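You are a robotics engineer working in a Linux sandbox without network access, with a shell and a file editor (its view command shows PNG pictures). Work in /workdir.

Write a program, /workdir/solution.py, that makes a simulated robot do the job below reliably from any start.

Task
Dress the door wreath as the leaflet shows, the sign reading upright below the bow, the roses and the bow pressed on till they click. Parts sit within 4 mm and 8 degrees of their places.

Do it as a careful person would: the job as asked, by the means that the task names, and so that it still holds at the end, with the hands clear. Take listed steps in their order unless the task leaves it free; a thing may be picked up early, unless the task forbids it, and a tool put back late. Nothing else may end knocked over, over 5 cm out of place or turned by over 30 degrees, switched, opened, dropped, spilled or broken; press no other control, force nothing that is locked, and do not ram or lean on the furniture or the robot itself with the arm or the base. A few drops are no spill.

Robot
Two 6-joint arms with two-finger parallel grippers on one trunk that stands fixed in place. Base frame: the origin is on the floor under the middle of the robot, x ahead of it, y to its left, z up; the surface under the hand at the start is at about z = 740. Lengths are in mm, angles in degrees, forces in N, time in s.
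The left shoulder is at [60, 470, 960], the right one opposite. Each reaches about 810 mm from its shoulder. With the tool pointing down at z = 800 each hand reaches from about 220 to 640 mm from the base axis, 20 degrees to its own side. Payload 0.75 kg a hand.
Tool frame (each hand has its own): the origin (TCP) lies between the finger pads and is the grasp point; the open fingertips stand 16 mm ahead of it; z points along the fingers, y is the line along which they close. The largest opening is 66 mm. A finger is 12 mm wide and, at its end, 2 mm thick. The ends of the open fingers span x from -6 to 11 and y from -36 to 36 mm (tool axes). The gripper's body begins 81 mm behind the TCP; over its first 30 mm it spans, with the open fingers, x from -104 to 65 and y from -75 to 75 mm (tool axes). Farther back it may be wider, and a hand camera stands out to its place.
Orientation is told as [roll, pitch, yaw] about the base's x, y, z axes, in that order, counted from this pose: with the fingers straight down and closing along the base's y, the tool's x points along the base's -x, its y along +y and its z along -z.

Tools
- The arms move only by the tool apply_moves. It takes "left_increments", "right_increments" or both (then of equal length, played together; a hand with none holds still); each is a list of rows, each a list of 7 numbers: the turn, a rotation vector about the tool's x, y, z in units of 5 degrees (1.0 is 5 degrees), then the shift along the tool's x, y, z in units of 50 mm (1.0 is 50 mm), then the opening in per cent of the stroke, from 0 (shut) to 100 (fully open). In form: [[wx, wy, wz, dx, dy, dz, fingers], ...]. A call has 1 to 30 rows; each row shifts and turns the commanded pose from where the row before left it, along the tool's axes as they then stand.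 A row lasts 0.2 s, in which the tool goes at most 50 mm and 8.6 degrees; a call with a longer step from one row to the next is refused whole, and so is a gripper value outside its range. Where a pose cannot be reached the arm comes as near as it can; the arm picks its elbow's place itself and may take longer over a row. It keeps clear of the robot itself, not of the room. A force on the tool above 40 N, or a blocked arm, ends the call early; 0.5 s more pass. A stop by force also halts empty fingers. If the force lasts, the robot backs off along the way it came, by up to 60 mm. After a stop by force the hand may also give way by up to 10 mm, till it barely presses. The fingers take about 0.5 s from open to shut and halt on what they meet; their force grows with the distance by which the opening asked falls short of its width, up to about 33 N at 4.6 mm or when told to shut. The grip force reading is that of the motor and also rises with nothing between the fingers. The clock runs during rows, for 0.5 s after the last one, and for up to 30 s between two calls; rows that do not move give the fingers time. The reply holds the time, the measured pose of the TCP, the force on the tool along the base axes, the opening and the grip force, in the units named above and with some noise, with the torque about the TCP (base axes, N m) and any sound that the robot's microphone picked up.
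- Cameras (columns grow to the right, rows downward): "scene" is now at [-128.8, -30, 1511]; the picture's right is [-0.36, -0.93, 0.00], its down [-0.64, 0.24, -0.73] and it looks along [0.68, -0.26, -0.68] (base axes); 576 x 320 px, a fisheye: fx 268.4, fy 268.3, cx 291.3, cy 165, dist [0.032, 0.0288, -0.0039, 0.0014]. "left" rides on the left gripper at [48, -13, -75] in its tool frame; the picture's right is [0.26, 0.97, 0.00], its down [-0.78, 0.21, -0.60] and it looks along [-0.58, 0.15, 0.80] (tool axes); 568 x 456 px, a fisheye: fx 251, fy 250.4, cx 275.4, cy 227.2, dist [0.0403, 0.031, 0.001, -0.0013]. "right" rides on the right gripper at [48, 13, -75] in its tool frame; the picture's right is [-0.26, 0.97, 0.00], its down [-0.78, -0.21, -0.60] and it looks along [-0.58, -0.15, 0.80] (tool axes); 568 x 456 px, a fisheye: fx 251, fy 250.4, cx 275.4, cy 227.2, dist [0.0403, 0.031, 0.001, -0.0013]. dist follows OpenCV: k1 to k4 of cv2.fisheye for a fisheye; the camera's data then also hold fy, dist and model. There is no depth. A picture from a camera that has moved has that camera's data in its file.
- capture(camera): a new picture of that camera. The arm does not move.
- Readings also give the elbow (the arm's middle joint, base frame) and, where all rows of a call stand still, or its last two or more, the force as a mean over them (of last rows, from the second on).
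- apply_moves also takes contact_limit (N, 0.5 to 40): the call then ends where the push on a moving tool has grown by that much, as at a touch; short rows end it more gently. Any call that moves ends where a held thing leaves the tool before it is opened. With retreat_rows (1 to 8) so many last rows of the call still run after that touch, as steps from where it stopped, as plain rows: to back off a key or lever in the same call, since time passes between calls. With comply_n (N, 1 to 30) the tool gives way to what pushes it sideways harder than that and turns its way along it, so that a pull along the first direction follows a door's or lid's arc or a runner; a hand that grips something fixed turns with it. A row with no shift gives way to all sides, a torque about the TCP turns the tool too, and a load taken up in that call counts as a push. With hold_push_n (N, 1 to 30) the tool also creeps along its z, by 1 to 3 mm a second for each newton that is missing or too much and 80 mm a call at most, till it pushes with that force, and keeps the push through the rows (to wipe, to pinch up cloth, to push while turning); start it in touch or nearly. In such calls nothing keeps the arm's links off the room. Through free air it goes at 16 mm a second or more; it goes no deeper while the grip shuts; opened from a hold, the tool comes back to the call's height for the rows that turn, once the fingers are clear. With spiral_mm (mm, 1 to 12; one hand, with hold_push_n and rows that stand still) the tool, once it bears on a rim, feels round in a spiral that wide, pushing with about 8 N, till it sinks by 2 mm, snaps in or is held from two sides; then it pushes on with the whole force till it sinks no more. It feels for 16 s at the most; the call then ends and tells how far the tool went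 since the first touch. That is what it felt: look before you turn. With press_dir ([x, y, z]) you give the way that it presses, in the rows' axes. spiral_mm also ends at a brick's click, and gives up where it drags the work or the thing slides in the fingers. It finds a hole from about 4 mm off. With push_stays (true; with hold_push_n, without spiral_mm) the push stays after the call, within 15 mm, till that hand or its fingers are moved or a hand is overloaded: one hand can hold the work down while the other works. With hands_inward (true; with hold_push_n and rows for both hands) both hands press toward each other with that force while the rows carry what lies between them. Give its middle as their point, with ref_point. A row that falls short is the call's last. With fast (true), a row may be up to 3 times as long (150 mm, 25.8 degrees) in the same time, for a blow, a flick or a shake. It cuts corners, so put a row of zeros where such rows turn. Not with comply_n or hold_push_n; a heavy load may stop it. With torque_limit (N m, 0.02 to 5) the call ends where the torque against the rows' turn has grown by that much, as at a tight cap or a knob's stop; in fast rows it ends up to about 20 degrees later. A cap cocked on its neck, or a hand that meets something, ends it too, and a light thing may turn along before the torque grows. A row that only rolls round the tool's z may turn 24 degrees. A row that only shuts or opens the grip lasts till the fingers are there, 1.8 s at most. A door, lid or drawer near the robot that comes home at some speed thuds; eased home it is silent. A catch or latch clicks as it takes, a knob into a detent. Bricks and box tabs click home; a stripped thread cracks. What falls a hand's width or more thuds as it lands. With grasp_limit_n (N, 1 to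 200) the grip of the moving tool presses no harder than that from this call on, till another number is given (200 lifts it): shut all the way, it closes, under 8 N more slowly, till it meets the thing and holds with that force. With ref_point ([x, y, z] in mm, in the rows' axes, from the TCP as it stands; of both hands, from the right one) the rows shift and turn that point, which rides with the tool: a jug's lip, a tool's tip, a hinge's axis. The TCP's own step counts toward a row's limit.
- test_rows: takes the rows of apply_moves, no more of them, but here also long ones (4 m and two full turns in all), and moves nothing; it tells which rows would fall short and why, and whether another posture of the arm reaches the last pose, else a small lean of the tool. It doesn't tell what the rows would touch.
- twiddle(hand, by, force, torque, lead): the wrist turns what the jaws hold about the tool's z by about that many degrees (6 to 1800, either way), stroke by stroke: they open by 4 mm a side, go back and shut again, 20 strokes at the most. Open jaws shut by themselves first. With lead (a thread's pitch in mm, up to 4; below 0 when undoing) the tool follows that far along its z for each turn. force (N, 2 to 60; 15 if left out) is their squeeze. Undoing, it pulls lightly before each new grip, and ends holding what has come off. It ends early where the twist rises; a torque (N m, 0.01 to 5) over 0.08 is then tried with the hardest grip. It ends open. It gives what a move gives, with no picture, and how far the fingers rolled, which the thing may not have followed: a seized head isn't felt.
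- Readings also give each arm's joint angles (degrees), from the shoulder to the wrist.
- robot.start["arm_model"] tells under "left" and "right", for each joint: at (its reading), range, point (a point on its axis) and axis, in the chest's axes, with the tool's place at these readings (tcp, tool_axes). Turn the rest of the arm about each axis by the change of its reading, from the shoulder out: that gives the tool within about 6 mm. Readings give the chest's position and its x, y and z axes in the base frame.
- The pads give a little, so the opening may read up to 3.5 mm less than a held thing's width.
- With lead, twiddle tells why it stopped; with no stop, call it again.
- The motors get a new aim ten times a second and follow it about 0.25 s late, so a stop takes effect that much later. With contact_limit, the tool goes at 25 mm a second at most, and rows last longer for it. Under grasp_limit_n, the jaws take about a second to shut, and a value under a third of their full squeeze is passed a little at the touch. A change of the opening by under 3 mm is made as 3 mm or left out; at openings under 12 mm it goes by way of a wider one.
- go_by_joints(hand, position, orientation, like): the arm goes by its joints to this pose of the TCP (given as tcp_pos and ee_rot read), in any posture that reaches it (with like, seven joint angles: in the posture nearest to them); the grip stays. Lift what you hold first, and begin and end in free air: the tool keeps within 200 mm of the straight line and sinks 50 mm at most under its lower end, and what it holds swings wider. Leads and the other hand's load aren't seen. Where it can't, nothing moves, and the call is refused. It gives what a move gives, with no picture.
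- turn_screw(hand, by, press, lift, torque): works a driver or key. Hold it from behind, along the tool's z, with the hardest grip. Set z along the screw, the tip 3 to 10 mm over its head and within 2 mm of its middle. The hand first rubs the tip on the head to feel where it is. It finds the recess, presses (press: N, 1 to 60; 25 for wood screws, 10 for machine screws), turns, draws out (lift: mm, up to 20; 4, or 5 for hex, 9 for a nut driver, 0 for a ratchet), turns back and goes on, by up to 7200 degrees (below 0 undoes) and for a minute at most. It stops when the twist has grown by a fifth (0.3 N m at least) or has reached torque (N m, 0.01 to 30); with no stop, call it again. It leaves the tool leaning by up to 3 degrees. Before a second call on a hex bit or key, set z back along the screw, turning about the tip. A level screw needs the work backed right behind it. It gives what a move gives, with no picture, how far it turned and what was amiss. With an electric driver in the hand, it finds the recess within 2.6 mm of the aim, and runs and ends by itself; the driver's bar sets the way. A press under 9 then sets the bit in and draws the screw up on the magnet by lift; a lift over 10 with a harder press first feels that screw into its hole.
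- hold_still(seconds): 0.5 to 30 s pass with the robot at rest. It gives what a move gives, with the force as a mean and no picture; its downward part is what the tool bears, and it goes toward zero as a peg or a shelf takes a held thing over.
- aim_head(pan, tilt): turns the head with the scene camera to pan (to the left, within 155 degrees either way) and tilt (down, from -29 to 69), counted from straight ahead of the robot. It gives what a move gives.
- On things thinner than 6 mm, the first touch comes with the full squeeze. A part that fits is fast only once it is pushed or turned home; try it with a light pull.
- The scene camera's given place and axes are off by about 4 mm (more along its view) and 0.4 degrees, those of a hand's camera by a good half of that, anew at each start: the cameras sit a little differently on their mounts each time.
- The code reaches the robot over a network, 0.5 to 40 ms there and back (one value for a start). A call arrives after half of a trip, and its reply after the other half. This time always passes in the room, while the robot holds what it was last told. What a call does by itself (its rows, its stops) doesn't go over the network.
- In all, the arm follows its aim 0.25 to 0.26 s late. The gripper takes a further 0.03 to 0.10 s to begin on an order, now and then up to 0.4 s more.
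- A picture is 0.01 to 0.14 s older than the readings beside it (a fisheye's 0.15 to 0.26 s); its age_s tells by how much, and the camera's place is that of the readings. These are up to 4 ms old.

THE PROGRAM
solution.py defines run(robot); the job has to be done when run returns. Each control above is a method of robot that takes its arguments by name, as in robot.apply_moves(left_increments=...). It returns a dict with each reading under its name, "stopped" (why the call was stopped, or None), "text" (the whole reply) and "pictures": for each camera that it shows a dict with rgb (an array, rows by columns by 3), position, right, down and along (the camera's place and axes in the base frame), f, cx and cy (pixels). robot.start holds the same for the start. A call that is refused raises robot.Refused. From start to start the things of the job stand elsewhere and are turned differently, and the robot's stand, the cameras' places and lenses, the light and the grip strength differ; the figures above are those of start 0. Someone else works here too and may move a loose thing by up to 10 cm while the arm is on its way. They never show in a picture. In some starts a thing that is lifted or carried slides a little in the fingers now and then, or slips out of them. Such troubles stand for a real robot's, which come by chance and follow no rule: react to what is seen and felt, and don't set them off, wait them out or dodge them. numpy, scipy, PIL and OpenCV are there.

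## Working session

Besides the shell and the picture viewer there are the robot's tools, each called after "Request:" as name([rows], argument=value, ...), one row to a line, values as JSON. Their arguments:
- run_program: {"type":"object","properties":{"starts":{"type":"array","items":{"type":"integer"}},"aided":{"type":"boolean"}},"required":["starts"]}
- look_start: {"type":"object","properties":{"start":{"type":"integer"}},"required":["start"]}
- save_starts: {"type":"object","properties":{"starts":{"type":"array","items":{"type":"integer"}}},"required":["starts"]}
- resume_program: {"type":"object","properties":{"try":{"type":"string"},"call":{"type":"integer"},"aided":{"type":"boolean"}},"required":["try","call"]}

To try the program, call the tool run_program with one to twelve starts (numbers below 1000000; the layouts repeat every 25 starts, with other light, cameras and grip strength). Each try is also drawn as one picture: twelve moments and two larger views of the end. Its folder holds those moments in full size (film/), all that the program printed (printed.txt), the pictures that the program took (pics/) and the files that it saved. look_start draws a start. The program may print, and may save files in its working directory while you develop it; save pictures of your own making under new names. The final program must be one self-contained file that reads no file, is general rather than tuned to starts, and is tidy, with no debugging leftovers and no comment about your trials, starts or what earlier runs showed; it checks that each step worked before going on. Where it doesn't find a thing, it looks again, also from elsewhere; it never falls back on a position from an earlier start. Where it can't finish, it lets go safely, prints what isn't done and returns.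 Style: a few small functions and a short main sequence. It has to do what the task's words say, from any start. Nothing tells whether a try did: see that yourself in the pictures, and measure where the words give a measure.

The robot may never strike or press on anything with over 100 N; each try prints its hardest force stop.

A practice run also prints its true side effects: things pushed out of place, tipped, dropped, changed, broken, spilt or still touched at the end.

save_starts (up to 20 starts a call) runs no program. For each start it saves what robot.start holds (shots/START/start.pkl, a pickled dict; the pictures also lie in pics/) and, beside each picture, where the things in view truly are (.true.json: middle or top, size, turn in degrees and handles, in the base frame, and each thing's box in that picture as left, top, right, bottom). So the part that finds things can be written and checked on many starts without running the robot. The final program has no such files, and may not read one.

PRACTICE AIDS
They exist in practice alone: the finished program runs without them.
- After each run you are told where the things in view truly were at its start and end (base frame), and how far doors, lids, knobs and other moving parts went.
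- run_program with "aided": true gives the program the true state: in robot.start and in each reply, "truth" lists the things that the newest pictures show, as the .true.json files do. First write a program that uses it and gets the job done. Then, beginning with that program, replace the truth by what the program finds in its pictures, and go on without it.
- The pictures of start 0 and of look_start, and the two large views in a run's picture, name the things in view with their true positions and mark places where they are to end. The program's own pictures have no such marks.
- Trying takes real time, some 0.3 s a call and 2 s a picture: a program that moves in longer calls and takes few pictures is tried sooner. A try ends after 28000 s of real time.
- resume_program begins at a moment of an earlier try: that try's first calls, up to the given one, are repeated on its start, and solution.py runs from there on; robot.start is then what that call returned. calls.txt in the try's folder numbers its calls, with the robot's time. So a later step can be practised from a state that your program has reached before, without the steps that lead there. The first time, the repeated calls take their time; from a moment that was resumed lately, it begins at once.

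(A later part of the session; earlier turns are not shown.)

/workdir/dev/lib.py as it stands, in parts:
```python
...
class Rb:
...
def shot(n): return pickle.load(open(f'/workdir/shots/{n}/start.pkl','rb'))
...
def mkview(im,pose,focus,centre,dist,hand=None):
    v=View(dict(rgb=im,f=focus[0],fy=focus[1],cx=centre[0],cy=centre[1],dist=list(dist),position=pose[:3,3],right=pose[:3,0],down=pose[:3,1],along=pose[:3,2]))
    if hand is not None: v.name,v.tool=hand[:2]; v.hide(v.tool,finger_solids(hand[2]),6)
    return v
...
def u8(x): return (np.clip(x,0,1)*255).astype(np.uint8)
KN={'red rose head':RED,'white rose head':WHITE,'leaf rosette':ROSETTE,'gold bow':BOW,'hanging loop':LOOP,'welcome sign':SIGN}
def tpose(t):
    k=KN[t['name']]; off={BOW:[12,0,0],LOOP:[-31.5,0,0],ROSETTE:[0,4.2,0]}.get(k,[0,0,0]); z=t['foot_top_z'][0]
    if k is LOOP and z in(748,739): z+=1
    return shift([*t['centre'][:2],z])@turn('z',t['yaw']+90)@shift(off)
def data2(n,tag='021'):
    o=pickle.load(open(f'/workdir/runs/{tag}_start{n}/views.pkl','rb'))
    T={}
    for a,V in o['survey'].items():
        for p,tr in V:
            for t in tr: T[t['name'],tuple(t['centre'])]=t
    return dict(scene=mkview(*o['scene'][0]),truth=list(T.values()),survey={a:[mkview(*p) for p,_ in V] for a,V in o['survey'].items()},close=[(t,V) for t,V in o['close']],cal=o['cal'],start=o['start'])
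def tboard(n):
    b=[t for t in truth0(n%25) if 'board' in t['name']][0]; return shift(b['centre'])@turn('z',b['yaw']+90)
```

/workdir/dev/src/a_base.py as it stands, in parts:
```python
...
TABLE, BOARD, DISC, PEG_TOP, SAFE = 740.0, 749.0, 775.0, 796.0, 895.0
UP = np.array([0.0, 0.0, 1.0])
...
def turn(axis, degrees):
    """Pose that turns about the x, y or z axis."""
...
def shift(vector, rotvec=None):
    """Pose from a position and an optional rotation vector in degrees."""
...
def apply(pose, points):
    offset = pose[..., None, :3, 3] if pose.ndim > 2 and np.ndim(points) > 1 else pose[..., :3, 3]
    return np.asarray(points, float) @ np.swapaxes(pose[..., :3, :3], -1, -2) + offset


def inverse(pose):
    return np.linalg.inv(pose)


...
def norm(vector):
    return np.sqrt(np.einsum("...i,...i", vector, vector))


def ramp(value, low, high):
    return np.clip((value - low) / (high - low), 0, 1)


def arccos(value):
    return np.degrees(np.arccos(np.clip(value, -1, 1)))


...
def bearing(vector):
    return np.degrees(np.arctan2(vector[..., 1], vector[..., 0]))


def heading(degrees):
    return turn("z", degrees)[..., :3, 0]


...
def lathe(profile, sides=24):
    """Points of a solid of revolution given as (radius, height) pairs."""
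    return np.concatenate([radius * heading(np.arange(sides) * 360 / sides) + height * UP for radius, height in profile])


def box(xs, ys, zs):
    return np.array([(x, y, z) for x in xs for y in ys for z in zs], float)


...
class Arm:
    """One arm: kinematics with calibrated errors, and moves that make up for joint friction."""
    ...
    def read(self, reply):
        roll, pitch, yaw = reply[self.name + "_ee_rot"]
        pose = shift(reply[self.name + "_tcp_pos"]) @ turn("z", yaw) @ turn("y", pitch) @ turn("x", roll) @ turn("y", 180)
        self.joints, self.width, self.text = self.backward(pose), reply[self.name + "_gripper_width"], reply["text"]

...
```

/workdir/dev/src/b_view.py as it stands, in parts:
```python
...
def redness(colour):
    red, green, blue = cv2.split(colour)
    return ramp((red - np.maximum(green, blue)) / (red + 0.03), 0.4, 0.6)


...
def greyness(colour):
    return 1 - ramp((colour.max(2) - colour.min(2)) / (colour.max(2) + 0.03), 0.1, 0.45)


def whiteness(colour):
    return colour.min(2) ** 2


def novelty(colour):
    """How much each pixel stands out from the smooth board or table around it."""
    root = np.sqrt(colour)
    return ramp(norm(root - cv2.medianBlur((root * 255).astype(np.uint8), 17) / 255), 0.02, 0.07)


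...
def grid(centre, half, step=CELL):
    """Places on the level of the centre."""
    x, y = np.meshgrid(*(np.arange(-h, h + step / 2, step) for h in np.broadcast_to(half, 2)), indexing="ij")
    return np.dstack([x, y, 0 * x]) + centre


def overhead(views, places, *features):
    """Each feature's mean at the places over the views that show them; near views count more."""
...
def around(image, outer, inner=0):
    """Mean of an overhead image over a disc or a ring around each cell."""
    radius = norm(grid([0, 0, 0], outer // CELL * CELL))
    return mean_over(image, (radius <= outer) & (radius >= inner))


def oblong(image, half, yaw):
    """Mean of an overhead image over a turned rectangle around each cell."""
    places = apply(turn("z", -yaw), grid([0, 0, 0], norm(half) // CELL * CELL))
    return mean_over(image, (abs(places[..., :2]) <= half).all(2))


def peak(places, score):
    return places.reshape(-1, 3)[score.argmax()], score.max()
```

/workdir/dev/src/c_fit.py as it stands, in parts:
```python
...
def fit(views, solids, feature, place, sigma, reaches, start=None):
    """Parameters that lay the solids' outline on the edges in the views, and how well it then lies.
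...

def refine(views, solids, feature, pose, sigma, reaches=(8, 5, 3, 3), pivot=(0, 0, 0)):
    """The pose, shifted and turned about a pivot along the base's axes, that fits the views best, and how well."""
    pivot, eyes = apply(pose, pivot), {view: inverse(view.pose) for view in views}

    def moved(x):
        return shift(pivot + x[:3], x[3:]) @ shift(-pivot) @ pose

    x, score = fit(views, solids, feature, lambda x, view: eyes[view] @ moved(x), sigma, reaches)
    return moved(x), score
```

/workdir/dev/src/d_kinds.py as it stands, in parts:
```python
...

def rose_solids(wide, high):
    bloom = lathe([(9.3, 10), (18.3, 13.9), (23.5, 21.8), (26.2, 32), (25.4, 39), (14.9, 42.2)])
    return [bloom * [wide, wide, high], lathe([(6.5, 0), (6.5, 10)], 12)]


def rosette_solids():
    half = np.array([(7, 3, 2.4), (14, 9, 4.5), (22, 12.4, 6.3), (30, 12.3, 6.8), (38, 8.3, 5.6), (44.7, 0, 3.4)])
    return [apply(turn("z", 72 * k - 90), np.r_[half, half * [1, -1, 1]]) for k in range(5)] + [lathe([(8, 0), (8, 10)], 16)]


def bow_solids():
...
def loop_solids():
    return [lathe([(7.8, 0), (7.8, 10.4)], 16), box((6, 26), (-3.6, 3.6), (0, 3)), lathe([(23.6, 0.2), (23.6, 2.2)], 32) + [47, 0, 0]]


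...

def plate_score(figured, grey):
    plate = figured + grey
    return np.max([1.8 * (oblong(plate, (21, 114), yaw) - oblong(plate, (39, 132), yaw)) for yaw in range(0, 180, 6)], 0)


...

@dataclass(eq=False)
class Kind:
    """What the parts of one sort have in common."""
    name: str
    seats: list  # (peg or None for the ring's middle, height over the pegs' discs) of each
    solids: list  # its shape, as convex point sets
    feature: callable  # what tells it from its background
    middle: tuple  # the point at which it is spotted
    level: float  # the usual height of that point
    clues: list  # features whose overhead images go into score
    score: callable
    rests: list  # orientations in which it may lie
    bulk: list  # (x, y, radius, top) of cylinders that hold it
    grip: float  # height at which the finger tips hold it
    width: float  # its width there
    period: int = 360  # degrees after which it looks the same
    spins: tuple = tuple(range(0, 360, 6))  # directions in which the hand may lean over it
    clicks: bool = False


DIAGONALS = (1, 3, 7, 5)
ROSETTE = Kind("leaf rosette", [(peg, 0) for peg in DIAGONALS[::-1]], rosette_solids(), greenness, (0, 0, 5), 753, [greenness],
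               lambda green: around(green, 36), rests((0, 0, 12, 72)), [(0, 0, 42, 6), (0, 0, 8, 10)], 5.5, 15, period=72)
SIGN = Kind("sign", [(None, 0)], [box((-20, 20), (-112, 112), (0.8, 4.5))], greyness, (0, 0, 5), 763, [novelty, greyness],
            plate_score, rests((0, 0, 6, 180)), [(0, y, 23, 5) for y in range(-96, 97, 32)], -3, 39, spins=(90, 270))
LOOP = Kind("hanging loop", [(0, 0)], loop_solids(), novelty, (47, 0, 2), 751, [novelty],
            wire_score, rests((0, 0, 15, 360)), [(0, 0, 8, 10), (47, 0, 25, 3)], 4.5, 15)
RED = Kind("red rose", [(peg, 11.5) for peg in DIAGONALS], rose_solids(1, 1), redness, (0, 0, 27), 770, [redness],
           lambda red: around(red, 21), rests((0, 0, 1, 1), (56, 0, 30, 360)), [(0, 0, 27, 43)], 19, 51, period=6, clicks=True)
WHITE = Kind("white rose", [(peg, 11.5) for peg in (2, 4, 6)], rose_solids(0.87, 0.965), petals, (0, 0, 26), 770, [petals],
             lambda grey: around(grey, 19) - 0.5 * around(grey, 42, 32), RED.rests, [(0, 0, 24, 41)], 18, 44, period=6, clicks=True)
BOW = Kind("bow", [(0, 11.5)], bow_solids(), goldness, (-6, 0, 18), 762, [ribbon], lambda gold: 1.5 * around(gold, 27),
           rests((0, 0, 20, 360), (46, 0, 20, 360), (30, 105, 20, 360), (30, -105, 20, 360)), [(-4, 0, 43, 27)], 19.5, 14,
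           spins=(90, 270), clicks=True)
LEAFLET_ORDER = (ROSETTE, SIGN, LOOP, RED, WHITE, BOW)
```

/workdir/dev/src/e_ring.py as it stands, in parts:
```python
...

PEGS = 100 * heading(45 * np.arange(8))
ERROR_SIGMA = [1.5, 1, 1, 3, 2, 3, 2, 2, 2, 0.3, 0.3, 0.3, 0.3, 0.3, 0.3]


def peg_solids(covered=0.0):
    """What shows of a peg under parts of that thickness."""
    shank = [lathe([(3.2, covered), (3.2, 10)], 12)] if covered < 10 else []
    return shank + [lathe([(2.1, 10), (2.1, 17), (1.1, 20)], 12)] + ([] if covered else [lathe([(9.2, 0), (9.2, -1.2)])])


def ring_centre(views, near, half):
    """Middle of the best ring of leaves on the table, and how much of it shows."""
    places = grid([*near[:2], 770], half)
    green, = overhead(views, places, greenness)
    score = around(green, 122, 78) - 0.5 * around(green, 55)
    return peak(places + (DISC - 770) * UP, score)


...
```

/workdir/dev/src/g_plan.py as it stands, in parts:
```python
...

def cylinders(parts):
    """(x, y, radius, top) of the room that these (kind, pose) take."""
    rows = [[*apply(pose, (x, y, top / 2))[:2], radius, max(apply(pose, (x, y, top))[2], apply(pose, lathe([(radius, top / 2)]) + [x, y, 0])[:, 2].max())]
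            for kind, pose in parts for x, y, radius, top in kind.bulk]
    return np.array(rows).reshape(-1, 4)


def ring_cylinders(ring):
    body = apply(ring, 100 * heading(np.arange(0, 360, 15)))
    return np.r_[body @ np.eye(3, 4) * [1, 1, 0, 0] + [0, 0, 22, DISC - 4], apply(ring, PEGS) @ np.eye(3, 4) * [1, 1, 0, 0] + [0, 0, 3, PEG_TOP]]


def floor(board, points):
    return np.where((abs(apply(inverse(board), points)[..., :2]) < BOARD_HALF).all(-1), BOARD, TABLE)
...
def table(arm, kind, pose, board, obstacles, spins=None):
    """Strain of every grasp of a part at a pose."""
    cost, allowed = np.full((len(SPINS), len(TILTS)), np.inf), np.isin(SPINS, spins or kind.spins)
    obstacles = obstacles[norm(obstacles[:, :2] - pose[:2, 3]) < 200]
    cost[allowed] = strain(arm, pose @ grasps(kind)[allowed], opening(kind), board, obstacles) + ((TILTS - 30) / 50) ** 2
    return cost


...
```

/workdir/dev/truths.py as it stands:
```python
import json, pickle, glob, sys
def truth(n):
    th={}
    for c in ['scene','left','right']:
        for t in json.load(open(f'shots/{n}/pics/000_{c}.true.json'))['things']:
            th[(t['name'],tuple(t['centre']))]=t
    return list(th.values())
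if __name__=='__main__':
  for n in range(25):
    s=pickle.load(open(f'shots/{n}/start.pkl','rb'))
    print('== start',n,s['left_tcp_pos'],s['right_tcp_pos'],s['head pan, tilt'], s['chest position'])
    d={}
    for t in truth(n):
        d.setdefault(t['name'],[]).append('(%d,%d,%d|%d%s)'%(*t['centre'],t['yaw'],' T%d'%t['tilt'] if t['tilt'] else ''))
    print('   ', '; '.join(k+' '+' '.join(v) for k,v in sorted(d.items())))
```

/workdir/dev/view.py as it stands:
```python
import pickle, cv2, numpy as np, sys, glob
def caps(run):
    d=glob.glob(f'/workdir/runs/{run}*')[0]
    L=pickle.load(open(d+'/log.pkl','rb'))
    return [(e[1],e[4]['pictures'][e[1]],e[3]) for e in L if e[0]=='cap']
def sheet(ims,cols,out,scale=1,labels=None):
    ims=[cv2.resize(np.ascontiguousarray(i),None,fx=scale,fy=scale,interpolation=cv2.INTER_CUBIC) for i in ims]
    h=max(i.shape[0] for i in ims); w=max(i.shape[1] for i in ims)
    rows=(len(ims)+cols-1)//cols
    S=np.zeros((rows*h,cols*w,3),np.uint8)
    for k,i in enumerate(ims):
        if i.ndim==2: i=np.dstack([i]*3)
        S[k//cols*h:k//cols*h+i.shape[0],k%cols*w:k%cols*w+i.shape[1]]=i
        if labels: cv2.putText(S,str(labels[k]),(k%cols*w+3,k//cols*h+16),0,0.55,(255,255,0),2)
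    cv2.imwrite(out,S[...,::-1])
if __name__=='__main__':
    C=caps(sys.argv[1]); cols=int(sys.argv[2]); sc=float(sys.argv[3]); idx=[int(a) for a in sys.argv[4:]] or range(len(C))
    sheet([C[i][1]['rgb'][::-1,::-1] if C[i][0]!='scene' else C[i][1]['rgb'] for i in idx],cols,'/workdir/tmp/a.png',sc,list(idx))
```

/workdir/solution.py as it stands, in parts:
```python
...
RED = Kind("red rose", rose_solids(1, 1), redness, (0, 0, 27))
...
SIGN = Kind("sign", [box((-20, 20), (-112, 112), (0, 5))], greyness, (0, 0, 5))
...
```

View /workdir/tmp/a.png

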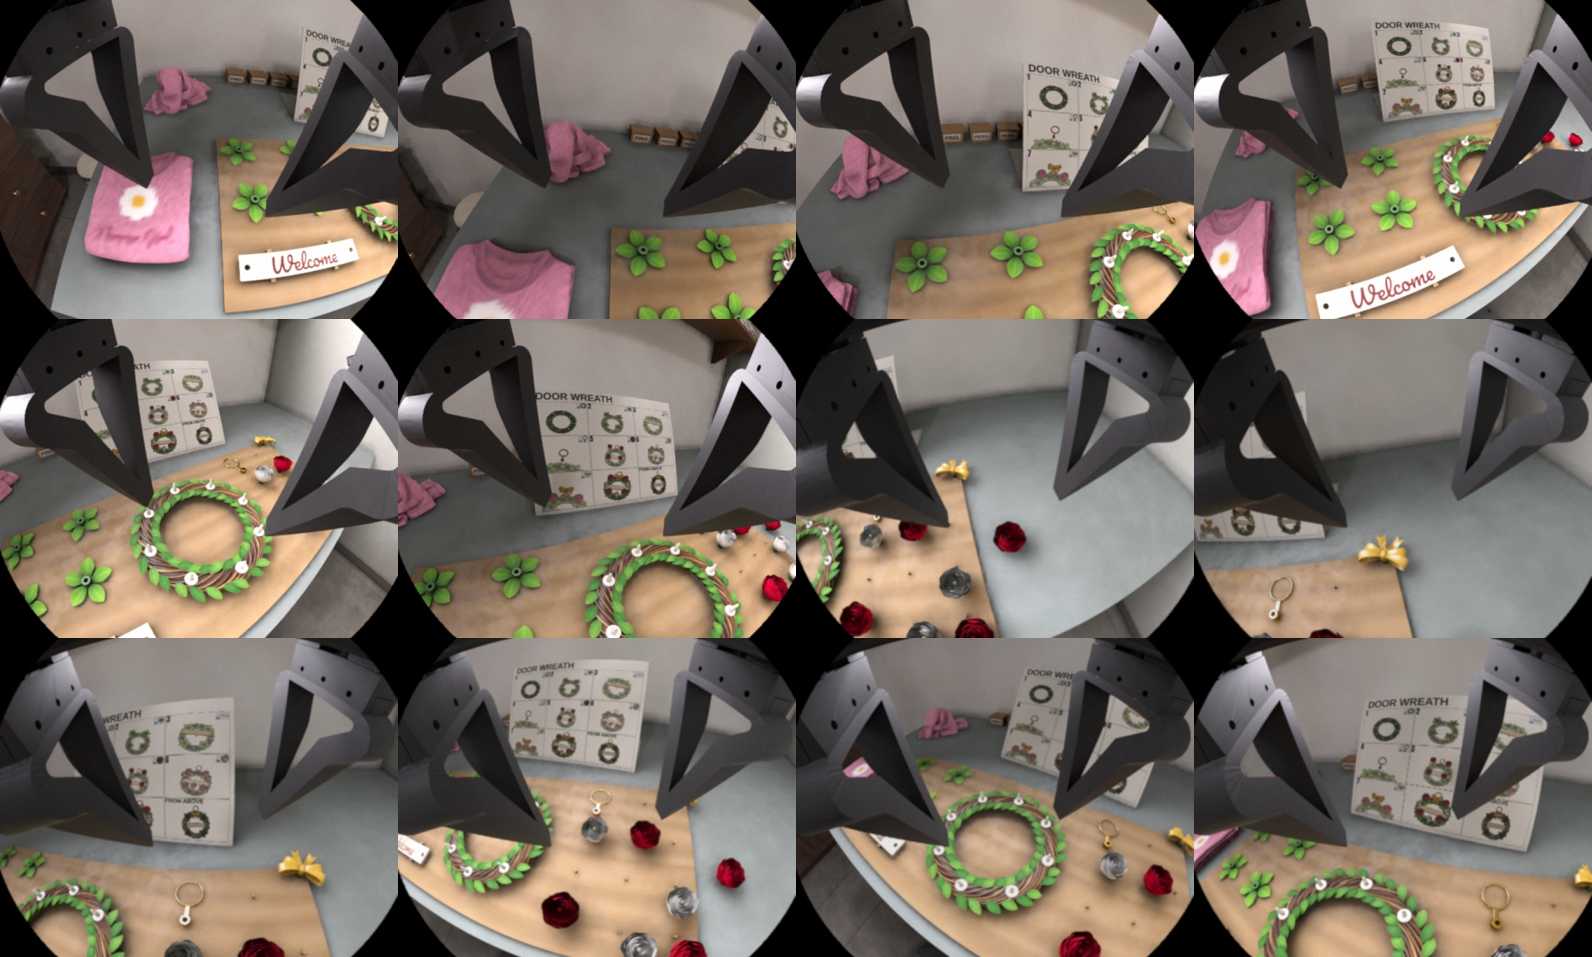

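```bash
cd /workdir; df -h . | tail -1; du -sh runs; cat > tmp/t.py <<'E'
exec(open('/workdir/dev/lib.py').read())
def find_board(views, near):
    places = grid([*near[:2], BOARD], (330, 560))
    wood, = overhead(views, places, warmth)
    tries = [(*peak(places, oblong(wood, BOARD_HALF, yaw) - 0.6 * oblong(wood, BOARD_HALF + 30, yaw)), yaw) for yaw in range(-9, 10, 3)]
    middle, _, yaw = max(tries, key=lambda found: found[1])
    r=shift(middle) @ turn("z", yaw)
    return r,refine(views, [box(BOARD_HALF[0]*np.array([-1,1]), BOARD_HALF[1]*np.array([-1,1]), (0,))], warmth, r, [10, 10, 1, 0.1, 0.1, 2], (10, 6, 4))
for n in range(12):
    D=data2(n); V=D['survey']['left']+D['survey']['right']; ring=[t for t in D['truth'] if 'vine' in t['name']][0]['centre']
    t0=time.time(); r,(b,s)=find_board(V,ring); T=tboard(n); dt=time.time()-t0
    line=f'{n} {(r-T)[:2,3]} {(b-T)[:2,3]} {bearing(b[:,0])-bearing(T[:,0]):.1f} {s:.2f} {dt:.1f}s'
    for t,C in D['close']:
        if 'sign' in t['name'] and C[-1][1]:
            C2=[mkview(*p) for p,_ in C]; P=tpose(C[-1][1]); P,s=refine(C2,SIGN.solids,greyness,P,[6,6,6,1,1,3])
            pl=apply(P,grid([0,0,4.5],(16,80),1)); ink,=overhead(C2,pl,redness); ink2,=overhead(C2,pl,lambda c:1-greyness(c))
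            line+=f' sign {s:.2f} '+str([round(float(x),3) for i in(ink,ink2) for x in(i[23:,80:].mean(),i[:10,:81].mean(),i[23:,:81].mean(),i[:10,80:].mean())])
            if n<2: cv2.imwrite(f'tmp/s{n}.png',cv2.resize(u8(np.vstack([ink[::-1,::-1],ink2[::-1,::-1]])),None,fx=4,fy=4))
    print(line)
A={n:Arm(Rb(shot(0)),n) for n in('left','right')}
ring=shift([425,0,DISC]); B=shift([495,30,749]); seatT=table(A['right'],RED,ring@shift(PEGS[1]+11.5*UP),B,ring_cylinders(ring)).min(0)
print('far seat by tilt',seatT)
parkT=table(A['right'],RED,shift([400,-250,749]),B,cylinders([])).min(0); print('park',parkT)
for p in((380,-250),(480,-300),(560,-400),(600,-250),(650,-150),(400,-520)):
    row=[];row2=[]
    for yaw in range(0,360,30):
        P=shift([*p,749+24])@turn('z',yaw)@turn('y',56)@shift([0,0,-27]); c=table(A['right'],RED,P,B,cylinders([])).min(0)
        row.append((c+seatT).min()); row2.append((c+parkT).min())
    print(p,np.round(row,1),np.round(row2,1))
E
python3 tmp/t.py
```

```text
/dev/vda        252G  3.2G   78G   4% /
1.8G	runs
0 [1. 1.] [ 0.82 -0.29] 0.0 0.49 0.5s sign 0.69 [0.001, 0.007, 0.0, 0.012, 0.073, 0.228, 0.009, 0.177]
1 [ 4. -3.] [ 0.5  -2.61] 0.7 0.47 0.6s sign 0.65 [0.0, 0.024, 0.0, 0.01, 0.072, 0.254, 0.013, 0.196]
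2 [1. 1.] [ 0.99 -0.96] -0.0 0.51 0.7s sign 0.78 [0.018, 0.075, 0.0, 0.05, 0.443, 0.611, 0.437, 0.524]
3 [1. 1.] [ 1.29 -0.89] 0.2 0.49 0.5s sign 0.75 [0.0, 0.008, 0.0, 0.003, 0.112, 0.287, 0.015, 0.24]
4 [ 4. -1.] [0.87 0.19] -0.1 0.51 0.5s sign 0.73 [0.001, 0.007, 0.0, 0.011, 0.068, 0.22, 0.01, 0.171]
5 [2. 1.] [ 0.87 -1.61] -0.1 0.48 0.5s sign 0.77 [0.013, 0.038, 0.0, 0.046, 0.524, 0.556, 0.41, 0.568]
6 [ 1. -2.] [ 0.6  -1.19] 0.1 0.49 0.5s sign 0.66 [0.0, 0.007, 0.0, 0.015, 0.036, 0.169, 0.003, 0.132]
7 [1. 1.] [ 1.3  -1.48] 0.1 0.49 0.6s sign 0.76 [0.001, 0.008, 0.0, 0.008, 0.327, 0.378, 0.237, 0.383]
8 [ 1. -2.] [0.42 0.05] -0.1 0.49 0.8s sign 0.69 [0.0, 0.0, 0.0, 0.0, 0.037, 0.135, 0.004, 0.109]
9 [1. 1.] [ 0.68 -1.02] 0.0 0.52 0.6s sign 0.72 [0.0, 0.0, 0.0, 0.0, 0.057, 0.208, 0.008, 0.16]
10 [1. 1.] [-1.66 -1.32] -0.0 0.44 0.6s sign 0.75 [0.028, 0.097, 0.002, 0.109, 0.417, 0.485, 0.248, 0.473]
11 [1. 2.] [0.59 0.72] 0.1 0.53 0.7s sign 0.76 [0.005, 0.027, 0.0, 0.033, 0.069, 0.248, 0.013, 0.185]
far seat by tilt [4.22 4.03 4.12 4.7   inf  inf  inf  inf  inf  inf  inf  inf  inf  inf  inf  inf 1.62 1.24 1.39]
park [2.64 2.29 1.97 1.68 1.4  1.14 0.91 0.72 0.57 0.49 0.52 0.64 0.68 0.7  0.74 0.81 0.9  1.01 1.14]
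(380, -250) [1.4 1.4 1.4 1.5 1.6 1.9 2.5 3.6 2.8 2.1 1.7 1.5] [1.  1.  1.  1.  1.1 1.3 2.1 3.4 2.5 1.5 1.1 1. ]
(480, -300) [1.6 1.6 1.6 1.6 1.7 2.  2.7 3.2 2.3 1.8 1.6 1.6] [1.4 1.4 1.3 1.2 1.2 1.5 2.5 3.  2.  1.2 1.2 1.3]
(560, -400) [2.1 2.1 1.7 1.6 1.8 2.2 3.  2.3 1.9 1.7 1.6 1.9] [1.9 1.8 1.5 1.3 1.2 1.7 2.5 2.  1.4 1.2 1.3 1.6]
(600, -250) [inf inf inf 3.1 2.4 2.3 2.6 4.6 2.4 2.3 2.8 4.8] [inf inf inf 2.8 2.2 1.7 2.1 3.2 1.7 1.9 2.5 4.6]
(650, -150) [inf inf inf inf inf inf 4.9 8.3 4.9 inf inf inf] [inf inf inf inf inf inf 2.7 3.4 2.8 inf inf inf]
(400, -520) [1.3 1.4 1.5 1.7 2.  2.5 2.9 2.2 1.8 1.6 1.4 1.3] [0.9 0.9 0.9 1.1 1.5 2.3 2.7 1.8 1.2 1.  0.9 0.9]
```

```bash
cd /workdir; cp -r dev/src old/src_v1; python3 - <<'E'
import re
p='dev/src/c_fit.py'; s=open(p).read()
i=s.index('def refine(')
s=s[:i]+'''def refine(views, solids, feature, pose, sigma, reaches=(8, 5, 3, 3), frame=None):
    """The pose, shifted along and turned about the axes of a frame, that fits the views best, and how well."""
    frame = shift(pose[:3, 3]) if frame is None else frame
    eyes, local = {view: inverse(view.pose) @ frame for view in views}, inverse(frame) @ pose
    x, score = fit(views, solids, feature, lambda x, view: eyes[view] @ shift(x[:3], x[3:]) @ local, sigma, reaches)
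    return frame @ shift(x[:3], x[3:]) @ local, score


def best(tries):
    """The try with the highest score, which is its last item."""
    return max(tries, key=lambda found: found[-1])


'''
open(p,'w').write(s)

p='dev/src/d_kinds.py'; s=open(p).read()
i=s.index('@dataclass(eq=False)')
s=s[:i]+'''@dataclass(eq=False)
class Kind:
    """What the parts of one sort have in common."""
    name: str
    solids: list  # its shape, as convex point sets
    feature: callable  # what tells it from its background
    bulk: list  # (x, y, radius, top) of upright cylinders that hold it
    grip: float  # height at which the finger tips hold it
    width: float  # its width there
    seats: tuple = ()  # the pegs that each part goes on
    middle: tuple = (0, 0, 0)  # the point at which it is spotted
    radius: float = 0  # about how far it reaches from there
    clues: tuple = ()  # features whose overhead images go into score
    score: callable = None
    rests: tuple = ()  # orientations in which it may lie
    period: int = 360  # degrees after which it looks the same
    spins: tuple = tuple(range(0, 360, 6))  # directions in which the hand may lean over it
    play: int = 0  # degrees by which closing fingers may straighten it
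    clicks: bool = False


ROSETTE = Kind("leaf rosette", rosette_solids(), greenness, [(0, 0, 42, 6), (0, 0, 8, 10)], grip=5.5, width=15,
               seats=((5,), (7,), (3,), (1,)), middle=(0, 0, 5), radius=42, clues=(greenness,),
               score=lambda green: around(green, 36), rests=rests((0, 0, 12, 72)), period=72)
SIGN = Kind("sign", [box((-20, 20), (-112, 112), (0.8, 4.5))], greyness, [(0, y, 23, 5) for y in range(-96, 97, 32)],
            grip=-3, width=39, seats=((2, 6),), middle=(0, 0, 4), radius=110, clues=(novelty, greyness),
            score=plate_score, rests=rests((0, 0, 6, 180)), spins=(90, 270))
LOOP = Kind("hanging loop", loop_solids(), novelty, [(0, 0, 8, 10), (47, 0, 25, 3)], grip=4.5, width=15,
            seats=((0,),), middle=(47, 0, 2), radius=30, clues=(novelty,), score=wire_score, rests=rests((0, 0, 15, 360)))
RED = Kind("red rose", rose_solids(1, 1), redness, [(0, 0, 27, 43)], grip=19, width=51,
           seats=((1,), (3,), (7,), (5,)), middle=(0, 0, 25), radius=27, clues=(redness,), score=lambda red: around(red, 21),
           rests=rests((0, 0, 1, 1), (56, 0, 30, 360)), period=6, clicks=True)
WHITE = Kind("white rose", rose_solids(0.87, 0.965), petals, [(0, 0, 24, 41)], grip=18, width=44,
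             seats=((2,), (4,), (6,)), middle=(0, 0, 24), radius=24, clues=(petals,),
             score=lambda grey: around(grey, 19) - 0.5 * around(grey, 42, 32), rests=RED.rests, period=6, clicks=True)
BOW = Kind("bow", bow_solids(), goldness, [(-4, 0, 43, 27)], grip=19.5, width=14,
           seats=((0,),), middle=(-6, 0, 16), radius=42, clues=(ribbon,), score=lambda gold: 1.5 * around(gold, 27),
           rests=rests((0, 0, 20, 360), (46, 0, 20, 360), (30, 105, 20, 360), (30, -105, 20, 360)),
           spins=(90, 270), play=30, clicks=True)
PEG = Kind("peg", peg_solids(), whiteness, [], grip=12.5, width=4.5)
LEAFLET_ORDER = (ROSETTE, SIGN, LOOP, RED, WHITE, BOW)


def seat_on_ring(kind, pegs):
    return shift(PEGS[list(pegs)].mean(0) + 11.5 * kind.clicks * UP)


def middle_of(kind, pose):
    return apply(pose, kind.middle)


'''
s=s.replace('''def rose_solids(wide, high):''','''PEGS = 100 * heading(45 * np.arange(8))
PEG_NAMES = ("top", "top left", "left", "bottom left", "bottom", "bottom right", "right", "top right")


def peg_solids(covered=0.0):
    """What shows of a peg under parts of that thickness."""
    shank = [lathe([(3.2, covered), (3.2, 10)], 12)] if covered < 10 else []
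    return shank + [lathe([(2.1, 10), (2.1, 17), (1.1, 20)], 12)] + ([] if covered else [lathe([(9.2, 0), (9.2, -1.2)])])


def rose_solids(wide, high):''')
open(p,'w').write(s)

p='dev/src/e_ring.py'; s=open(p).read()
i=s.index('def peg_solids'); j=s.index('def ring_centre')
s=s[:i]+s[j:]
s=s.replace('PEGS = 100 * heading(45 * np.arange(8))\n','')
open(p,'w').write(s)

p='dev/src/b_view.py'; s=open(p).read()
s=s.replace('''def novelty(colour):''','''def trimming(colour):
    """White or red, as the pegs, the sign and the roses are on the green ring."""
    return np.maximum(whiteness(colour), redness(colour))


def ink(colour):
    red, green, _ = cv2.split(colour)
    return (red - green) / (red + 0.03)


def novelty(colour):''')
open(p,'w').write(s)
E
cat > dev/src/f_find.py <<'E'
# ----------------------------------------------------------- finding the parts

BOARD_HALF = np.array([180, 400])
SURE, FAINT = 0.42, 0.25  # scores of a fit or a sighting


def tilt_of(pose):
    return arccos(pose[..., 2, 2])


def yaw_of(pose):
    return bearing(pose[..., 0] + pose[..., [1, 0], 1] * [1, -1] if False else pose[..., :2, 0] + pose[..., 1::-1, 1] * [1, -1])


def levelled(pose, point=(0, 0, 0)):
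    """The pose set upright about one of its points."""
    return shift(apply(pose, point)) @ turn("z", yaw_of(pose)) @ shift(-np.array(point))


def find_board(views, near):
    places = grid([*near[:2], BOARD], (330, 560))
    wood, = overhead(views, places, warmth)
    yaw, middle, _ = best((yaw, *peak(places, oblong(wood, BOARD_HALF, yaw) - 0.6 * oblong(wood, BOARD_HALF + 30, yaw)))
                          for yaw in range(-15, 16, 3))
    top = box(*np.outer(BOARD_HALF, (-1, 1)), (0,))
    return refine(views, [top], warmth, shift(middle) @ turn("z", yaw), [6, 6, 0.01, 0.01, 0.01, 2], (10, 6, 4))[0]


def fitted(kind, views, pose, reaches=(6, 4, 3, 3), spread=6):
    """The pose of a part, refined from a guess, and how well it fits."""
    lean = 1 if kind.clicks and tilt_of(pose) < 10 else 5
    return refine(views, kind.solids, kind.feature, pose, [spread] * 3 + [lean, lean, 1.6 * spread], reaches,
                  shift(middle_of(kind, pose)))


def right_way_up(views, sign):
    """The sign's pose with the bulk of its lettering, the small letters, in its lower half."""
    writing, = overhead(views, apply(sign, grid([0, 0, 4.5], (14, 70), 1)), ink)
    return sign if writing[:10].mean() > writing[-10:].mean() else sign @ turn("z", 180)


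def recognise(kind, views, near):
    """The pose of the part of this kind near a place, and how well it fits the close views."""
    levels = [grid(near + rise * UP, 2 * kind.radius + 30) for rise in (-9, -3, 3, 9)]
    middle, clue = best(peak(places, kind.score(*overhead(views, places, *kind.clues)) - ramp(norm(places - near), 20, 120))
                        for places in levels)
    rough = [fitted(kind, views, shift(middle) @ rest @ shift(-np.array(kind.middle)), (12, 8, 4)) for rest in kind.rests]
    pose, score = best(fitted(kind, views, pose) for pose, _ in sorted(rough, key=lambda found: -found[1])[:6])
    if kind.clicks and tilt_of(pose) < (15 if kind is BOW else 30):
        pose, score = fitted(kind, views, levelled(pose, kind.middle))
    return right_way_up(views, pose) if kind is SIGN else pose, min(score, clue)


def spot(views, region, weight, missing, known):
    """(kind, rough pose, score) of what looks like the missing parts; places of known parts count less."""
    sightings, known = [], list(known)
    for kind in (RED, ROSETTE, BOW, WHITE, LOOP, SIGN):
        places = region + (kind.middle[2] - 2 + 10 * (kind is SIGN)) * UP
        score = weight(kind, places) * kind.score(*overhead(views, places, *kind.clues)) if missing[kind] else None
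        for count in range(missing[kind] and missing[kind] + 2):
            for other, pose in known:
                near = norm((places - middle_of(other, pose))[..., :2]) < min(other.radius, 40) + 18
                score = np.where(near, np.minimum(score, 0 if other is kind else FAINT + 0.05 * score), score)
            place, value = peak(places, score)
            score = score * (norm(places - place) > 1.5 * kind.radius)
            sightings.append((kind, shift(place - kind.middle), value if count < missing[kind] else min(value, SURE - 0.01)))
            if sightings[-1][2] > SURE:
                known.append(sightings[-1][:2])
    return [sighting for sighting in sightings if sighting[2] > FAINT]


E
sed -i 's/    return bearing(pose\[..., 0\] + pose.*/    return bearing(pose[..., :2, 0] + pose[..., 1::-1, 1] * [1, -1])/' dev/src/f_find.py; grep -n -A2 "def yaw_of" dev/src/f_find.py
cat > tmp/det.py <<'E'
exec(open('/workdir/dev/lib.py').read())
for n in map(int,sys.argv[1:]):
    D=data2(n); B=tboard(n); B[2,3]=BOARD; ring=np.array([t for t in D['truth'] if 'vine' in t['name']][0]['centre'],float); line=f'{n}: '
    def weight(kind,places):
        x,y,_=np.moveaxis(apply(inverse(B),places),-1,0)
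        on=abs(norm((places-ring)[...,:2])-100)<(45 if kind is ROSETTE else 35)
        return np.where(on,.3,1)*np.where((x>190)&(y>-230)|(y>420),.5,1)
    for side,a in((1,'right'),(-1,'left')):
        t0=time.time(); S=spot(D['survey'][a],grid(B[:3,3]+[30,-side*270,0],(300,380)),weight,{k:len(k.seats) for k in LEAFLET_ORDER},[]); dt=time.time()-t0
        last=None; line+=f' {a.upper()} '
        for k,P,s in S:
            p=middle_of(k,P); T=[t for t in D['truth'] if KN.get(t['name']) is k]
            d=min([norm((p-(apply(tpose(t),k.middle) if t['tilt']<5 else t['centre']))[:2]) for t in T] or [99])
            if k is not last: line+='|'+k.name[:3]+' '; last=k
            line+=f'{s*100:.0f}'+(' ' if d<30 else 'X ' if s<SURE else f'X{(p-B[:3,3])[:2].round()} ')
    print(line,round(dt,1))
E
python3 tmp/det.py 0 1 2 3 4 5 6 7 8 9 10 11
```

```text
11:def yaw_of(pose):
12-    return bearing(pose[..., :2, 0] + pose[..., 1::-1, 1] * [1, -1])
13-
0:  RIGHT |red 98 98 98 96 |bow 81 30X 30X |whi 86 76 70 31X 30X |han 118 41X 31X |sig 67X[-198.   -5.] 41X 41X  LEFT |lea 78 77 77 76 |bow 31X 31X 28X |whi 67X[-117.  301.] 52X[-129.  226.] 38X 32X 32X |han 55X[-159.  379.] 39X 38X |sig 54X[-198.    4.] 41X 40X  1.7
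1:  RIGHT |red 98 97 97 97 |bow 83 35X 31X |whi 86 81 80 41X 41X |han 115 41X 28X |sig 49X[-177. -176.] 41X 41X  LEFT |red 97 |lea 71 70 54 51 |bow 35X 33X 33X |whi 63X[-123.  298.] 52X[-186.    7.] 51X[-132.  223.] 41X 41X |han 39X 37X 26X |sig 47X[-192.   76.] 41X 41X  1.9
2:  RIGHT |red 98 95 93 32 |bow 91 41X 32X |whi 91 83 82 33X 33X |han 146 37X 31X |sig 72X[-198.   -5.] 41X 41X  LEFT |lea 79 79 77 77 25X |bow 37X 34X 31X |whi 52X[-114.  304.] 42X 40X 32X 32X |han 35X 31X 29X |sig 64X[-198.  196.] 41X 41X  1.8
3:  RIGHT |red 98 97 96 96 |bow 83 39X 37X |whi 90 83 80 34X 34X |han 116 41X 36X |sig 56X[-192. -203.] 41X 41X  LEFT |lea 85 82 79 78 |bow 30X 30X 28X |whi 67X[-117.  304.] 51X[-123.  262.] 51X[-132.  220.] 37X 33X |han 41X 37X 34X |sig 71X[-195.    4.] 41X 40X  1.5
4:  RIGHT |red 98 98 97 66 |bow 79 29X 26X |whi 89 86 83 41X 35X |han 126 28X 26X |sig 64X[-198.   -5.] 41X 41X  LEFT |lea 79 78 77 76 |bow 28X 28X 26X |whi 69X[-114.  304.] 55X[-126.  229.] 45X[-189.  -92.] 35X 34X |han 60X[-150.  385.] 34X |sig 49X[-186.  199.] 41X 41X  1.6
5:  RIGHT |red 98 97 95 68 |lea 81 |bow 90 41X 30X |whi 95 92 89 41X 41X |han 138 28X 26X |sig 49X[ 309. -233.] 41X 41X  LEFT |lea 82 78 77 75 |bow 36X 32X 31X |whi 55X[-117.  304.] 44X[-132.  223.] 36X 35X 33X |han 32X |sig 66 41X 40X  1.8
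6:  RIGHT |red 98 97 95 92 |bow 66 31X 29X |whi 92 91 82 41X 41X |han 112 41X 35X |sig 59X[-198. -200.] 41X 41X  LEFT |red 79 |lea 84 82 81 81 |bow 28X 26X 26X |whi 69X[-120.  301.] 57X[-132.  220.] 42X 38X 36X |han 41X 40X 37X |sig 66 41X 39X  1.9
7:  RIGHT |red 98 96 94 79 |bow 101 41X 32X |whi 90 87 85 39X 36X |han 130 25X |sig 47X[ 309. -536.] 41X 41X  LEFT |lea 83 83 81 78 25X |bow 29X 28X 27X |whi 67X[-114.  304.] 53X[-129.  223.] 43X[-111.  262.] 38X 36X |han 34X |sig 53X[-198.    4.] 41X 41X  1.8
8:  RIGHT |red 98 98 97 95 |bow 77 30X 29X |whi 90 89 89 36X 35X |han 109 41X 30X |sig 48X[-162. -335.] 41X 41X  LEFT |lea 88 87 81 80 |bow 27X 26X 26X |whi 74X[-135.  295.] 59X[-138.  253.] 57X[-141.  211.] 38X 36X |han 40X 29X |sig 58X[-195.    1.] 41X 41X  1.8
9:  RIGHT |red 98 98 97 97 |bow 89 29X 28X |whi 85 84 79 37X 34X |han 111 31X 28X |sig 57X[-198.   -5.] 41X 41X  LEFT |lea 80 78 78 43 |bow 29X 28X 26X |whi 70X[-117.  304.] 55X[-126.  262.] 53X[-132.  220.] 36X 35X |han 58X[-159.  382.] 35X 32X |sig 53X[-198.    4.] 41X 41X  1.8
10:  RIGHT |red 98 97 96 95 |bow 92 35X 31X |whi 85 79 75 34X 31X |han 125 29X 29X |sig 55X[-189. -155.] 41X 41X  LEFT |red 36 |lea 74 70 66 64 |bow 35X 35X 34X |whi 49X[-117.  301.] 39X 38X 32X 27X |han 36X 36X |sig 70 41X 30X  2.0
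11:  RIGHT |red 98 98 97 |lea 70 |bow 82 32X 27X |whi 91 89 86 41X 41X |han 140 38X 32X |sig 47X[ 309. -536.] 41X 41X  LEFT |lea 82 81 79 79 25X |bow 28X 27X 26X |whi 64X[-117.  304.] 50X[-129.  226.] 48X[189. -92.] 35X 32X |han 38X 33X 26X |sig 47X[-114.  352.] 41X 39X  1.7
```

```bash
cd /workdir; python3 - <<'E'
p='dev/src/b_view.py'; s=open(p).read()
s=s.replace('''    red, green, _ = cv2.split(colour)
    return (red - green) / (red + 0.03)
''','''    """Crimson, as the sign's lettering is."""
    red, green, blue = cv2.split(colour)
    return ramp((red - 2 * green + blue) / (red + 0.03), 0.05, 0.25)
''')
open(p,'w').write(s)
p='dev/src/d_kinds.py'; s=open(p).read()
s=s.replace('''def plate_score(figured, grey):
    plate = figured + grey
    return np.max([1.8 * (oblong(plate, (21, 114), yaw) - oblong(plate, (39, 132), yaw)) for yaw in range(0, 180, 6)], 0)
''','''def plate_score(figured, grey, crimson):
    plate = figured + grey
    shape = np.max([oblong(plate, (21, 114), yaw) - oblong(plate, (39, 132), yaw) for yaw in range(0, 180, 6)], 0)
    return 2 * shape * ramp(around(crimson, 21), 0, 0.12)
''').replace("clues=(novelty, greyness),","clues=(novelty, greyness, ink),")
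open(p,'w').write(s)
p='dev/src/f_find.py'; s=open(p).read()
i=s.index('def spot(')
s=s[:i]+'''def spot(views, region, weight, missing, known):
    """(kind, rough pose, score) of what looks like the missing parts; the places of other parts count less."""
    sightings, known = [], list(known)
    for kind in filter(missing.get, (RED, ROSETTE, SIGN, BOW, WHITE, LOOP)):
        places = region + (kind.middle[2] - 2 + 10 * (kind is SIGN)) * UP
        score = weight(kind, places) * kind.score(*overhead(views, places, *kind.clues))
        for other, pose in known:
            taken = gaps(places, cylinders([(other, pose)])) < 15
            score = np.where(taken, 0 if other is kind else np.minimum(score, FAINT + 0.05 * score), score)
        for count in range(missing[kind] + 2):
            place, value = peak(places, score)
            score = score * (norm(places - place) > 1.5 * kind.radius)
            sightings.append((kind, shift(place - kind.middle), value if count < missing[kind] else min(value, SURE)))
        known += [(kind, pose) for other, pose, value in sightings if other is kind and value > SURE]
    return [sighting for sighting in sightings if sighting[2] > FAINT]


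'''
open(p,'w').write(s)
p='dev/src/d_kinds.py'; s=open(p).read()
s+='''def cylinders(parts):
    """(x, y, radius, top) of upright cylinders that hold these (kind, pose)."""
    rows = [[*apply(pose, (x, y, top / 2))[:2], radius, apply(pose, lathe([(0, top), (radius, top / 2)]) + [x, y, 0])[:, 2].max()]
            for kind, pose in parts for x, y, radius, top in kind.bulk]
    return np.reshape(rows, (-1, 4))


def gaps(places, obstacles):
    """Level distance from each place to the nearest cylinder."""
    return (norm(places[..., None, :2] - obstacles[:, :2]) - obstacles[:, 2]).min(-1, initial=np.inf)


'''
open(p,'w').write(s)
p='dev/src/g_plan.py'; s=open(p).read()
i=s.index('def cylinders'); j=s.index('def ring_cylinders')
s=s[:i]+s[j:]
s=s.replace("BOARD_HALF = np.array([180, 400])\n","")
open(p,'w').write(s)
E
sed -i 's/if s<SURE else/if s<=SURE else/; s/(x>190)&(y>-230)|(y>420)/(x>190)\&(y>-230)|(y>420)|(x<-190)/' tmp/det.py; python3 tmp/det.py 0 1 2 3 4 5 6 7 8 9 10 11 | cut -c1-230
```

```text
0:  RIGHT |red 98 98 98 96 26X |sig 36X 32X 26X |bow 81 30X 30X |whi 86 76 70 31X 30X |han 118 30X 28X  LEFT |lea 78 77 77 76 |sig 92 |bow 31X 31X 28X |whi 38X 32X 32X 31X 31X |han 55X[-159.  379.] 39X 26X  2.7
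1:  RIGHT |red 98 97 97 97 |sig 40X 27X |bow 83 35X 31X |whi 86 81 80 42X 42X |han 115 42X 30X  LEFT |red 97 29X |lea 71 70 54 51 |sig 85 35X |bow 35X 33X 33X |whi 53X[-186.    4.] 48X[189.  82.] 44X[-186.  -89.] 32X 32X |han 39X 
2:  RIGHT |red 98 95 93 32 |sig 38X 36X 27X |bow 91 42X 32X |whi 91 83 82 33X 33X |han 146 37X 29X  LEFT |lea 79 79 77 77 25X |sig 70 |bow 34X 31X 31X |whi 32X 32X 31X 31X 29X |han 35X 31X 27X  1.6
3:  RIGHT |red 98 97 96 96 |sig 56X[-186. -281.] 27X |bow 83 39X 37X |whi 90 83 80 34X 34X |han 116 30X 29X  LEFT |lea 85 82 79 78 |sig 100 |bow 30X 30X 28X |whi 37X 33X 32X 31X 29X |han 41X 30X 26X  1.6
4:  RIGHT |red 98 98 97 66 |sig 27X 26X 26X |bow 79 29X 26X |whi 89 86 83 42X 35X |han 126 26X  LEFT |lea 79 78 77 76 |sig 89 28X |bow 28X 28X 27X |whi 45X[-189.  -92.] 35X 34X 33X 32X |han 60X[-150.  385.] 34X  1.9
5:  RIGHT |red 98 97 95 68 30X |lea 81 |sig 32X 32X 27X |bow 90 42X 30X |whi 95 92 89 42X 42X |han 138 27X 26X  LEFT |lea 82 78 77 75 |sig 74 30X |bow 32X 31X 28X |whi 35X 33X 29X 28X 27X |han 32X  1.7
6:  RIGHT |red 98 97 95 92 |sig 54X[-183. -323.] 27X |bow 66 31X 29X |whi 92 91 82 42X 42X |han 112 29X 27X  LEFT |red 79 |lea 84 82 81 81 |sig 76 30X |bow 28X 27X 26X |whi 39X 36X 35X 33X 30X |han 40X 34X 25X  1.7
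7:  RIGHT |red 98 96 94 79 |sig 36X 27X 27X |bow 101 42X 32X |whi 90 87 85 39X 36X |han 130 25X  LEFT |lea 83 83 81 78 25X |sig 79 30X 26X |bow 29X 28X 27X |whi 38X 36X 34X 33X 31X |han 34X  2.1
8:  RIGHT |red 98 98 97 95 25X |sig 32X 31X 29X |bow 77 30X 29X |whi 90 89 89 36X 35X |han 109 42X 30X  LEFT |lea 88 87 81 80 |sig 86 29X 27X |bow 27X 27X 26X |whi 38X 36X 36X 34X 33X |han 40X 29X  1.6
9:  RIGHT |red 98 98 97 97 |sig 29X 26X |bow 89 29X 28X |whi 85 84 79 37X 34X |han 111 30X 27X  LEFT |lea 80 78 78 43 |sig 94 33X 25X |bow 29X 28X 27X |whi 36X 35X 33X 31X 31X |han 58X[-159.  382.] 35X 30X  1.7
10:  RIGHT |red 98 97 96 95 |sig 55X[-189. -152.] 34X 26X |bow 92 35X 31X |whi 85 76 75 34X 31X |han 125 29X 29X  LEFT |red 36 |lea 74 70 66 64 |sig 80 31X |bow 35X 35X 33X |whi 32X 27X 27X 27X 27X |han 36X 36X  1.6
11:  RIGHT |red 98 98 97 |lea 70 |sig 30X 27X 27X |bow 82 32X 27X |whi 91 89 86 42X 42X |han 140 38X 28X  LEFT |lea 82 81 79 79 25X |sig 91 |bow 28X 27X 27X |whi 48X[189. -92.] 35X 32X 31X 30X |han 38X 33X 26X  1.7
```

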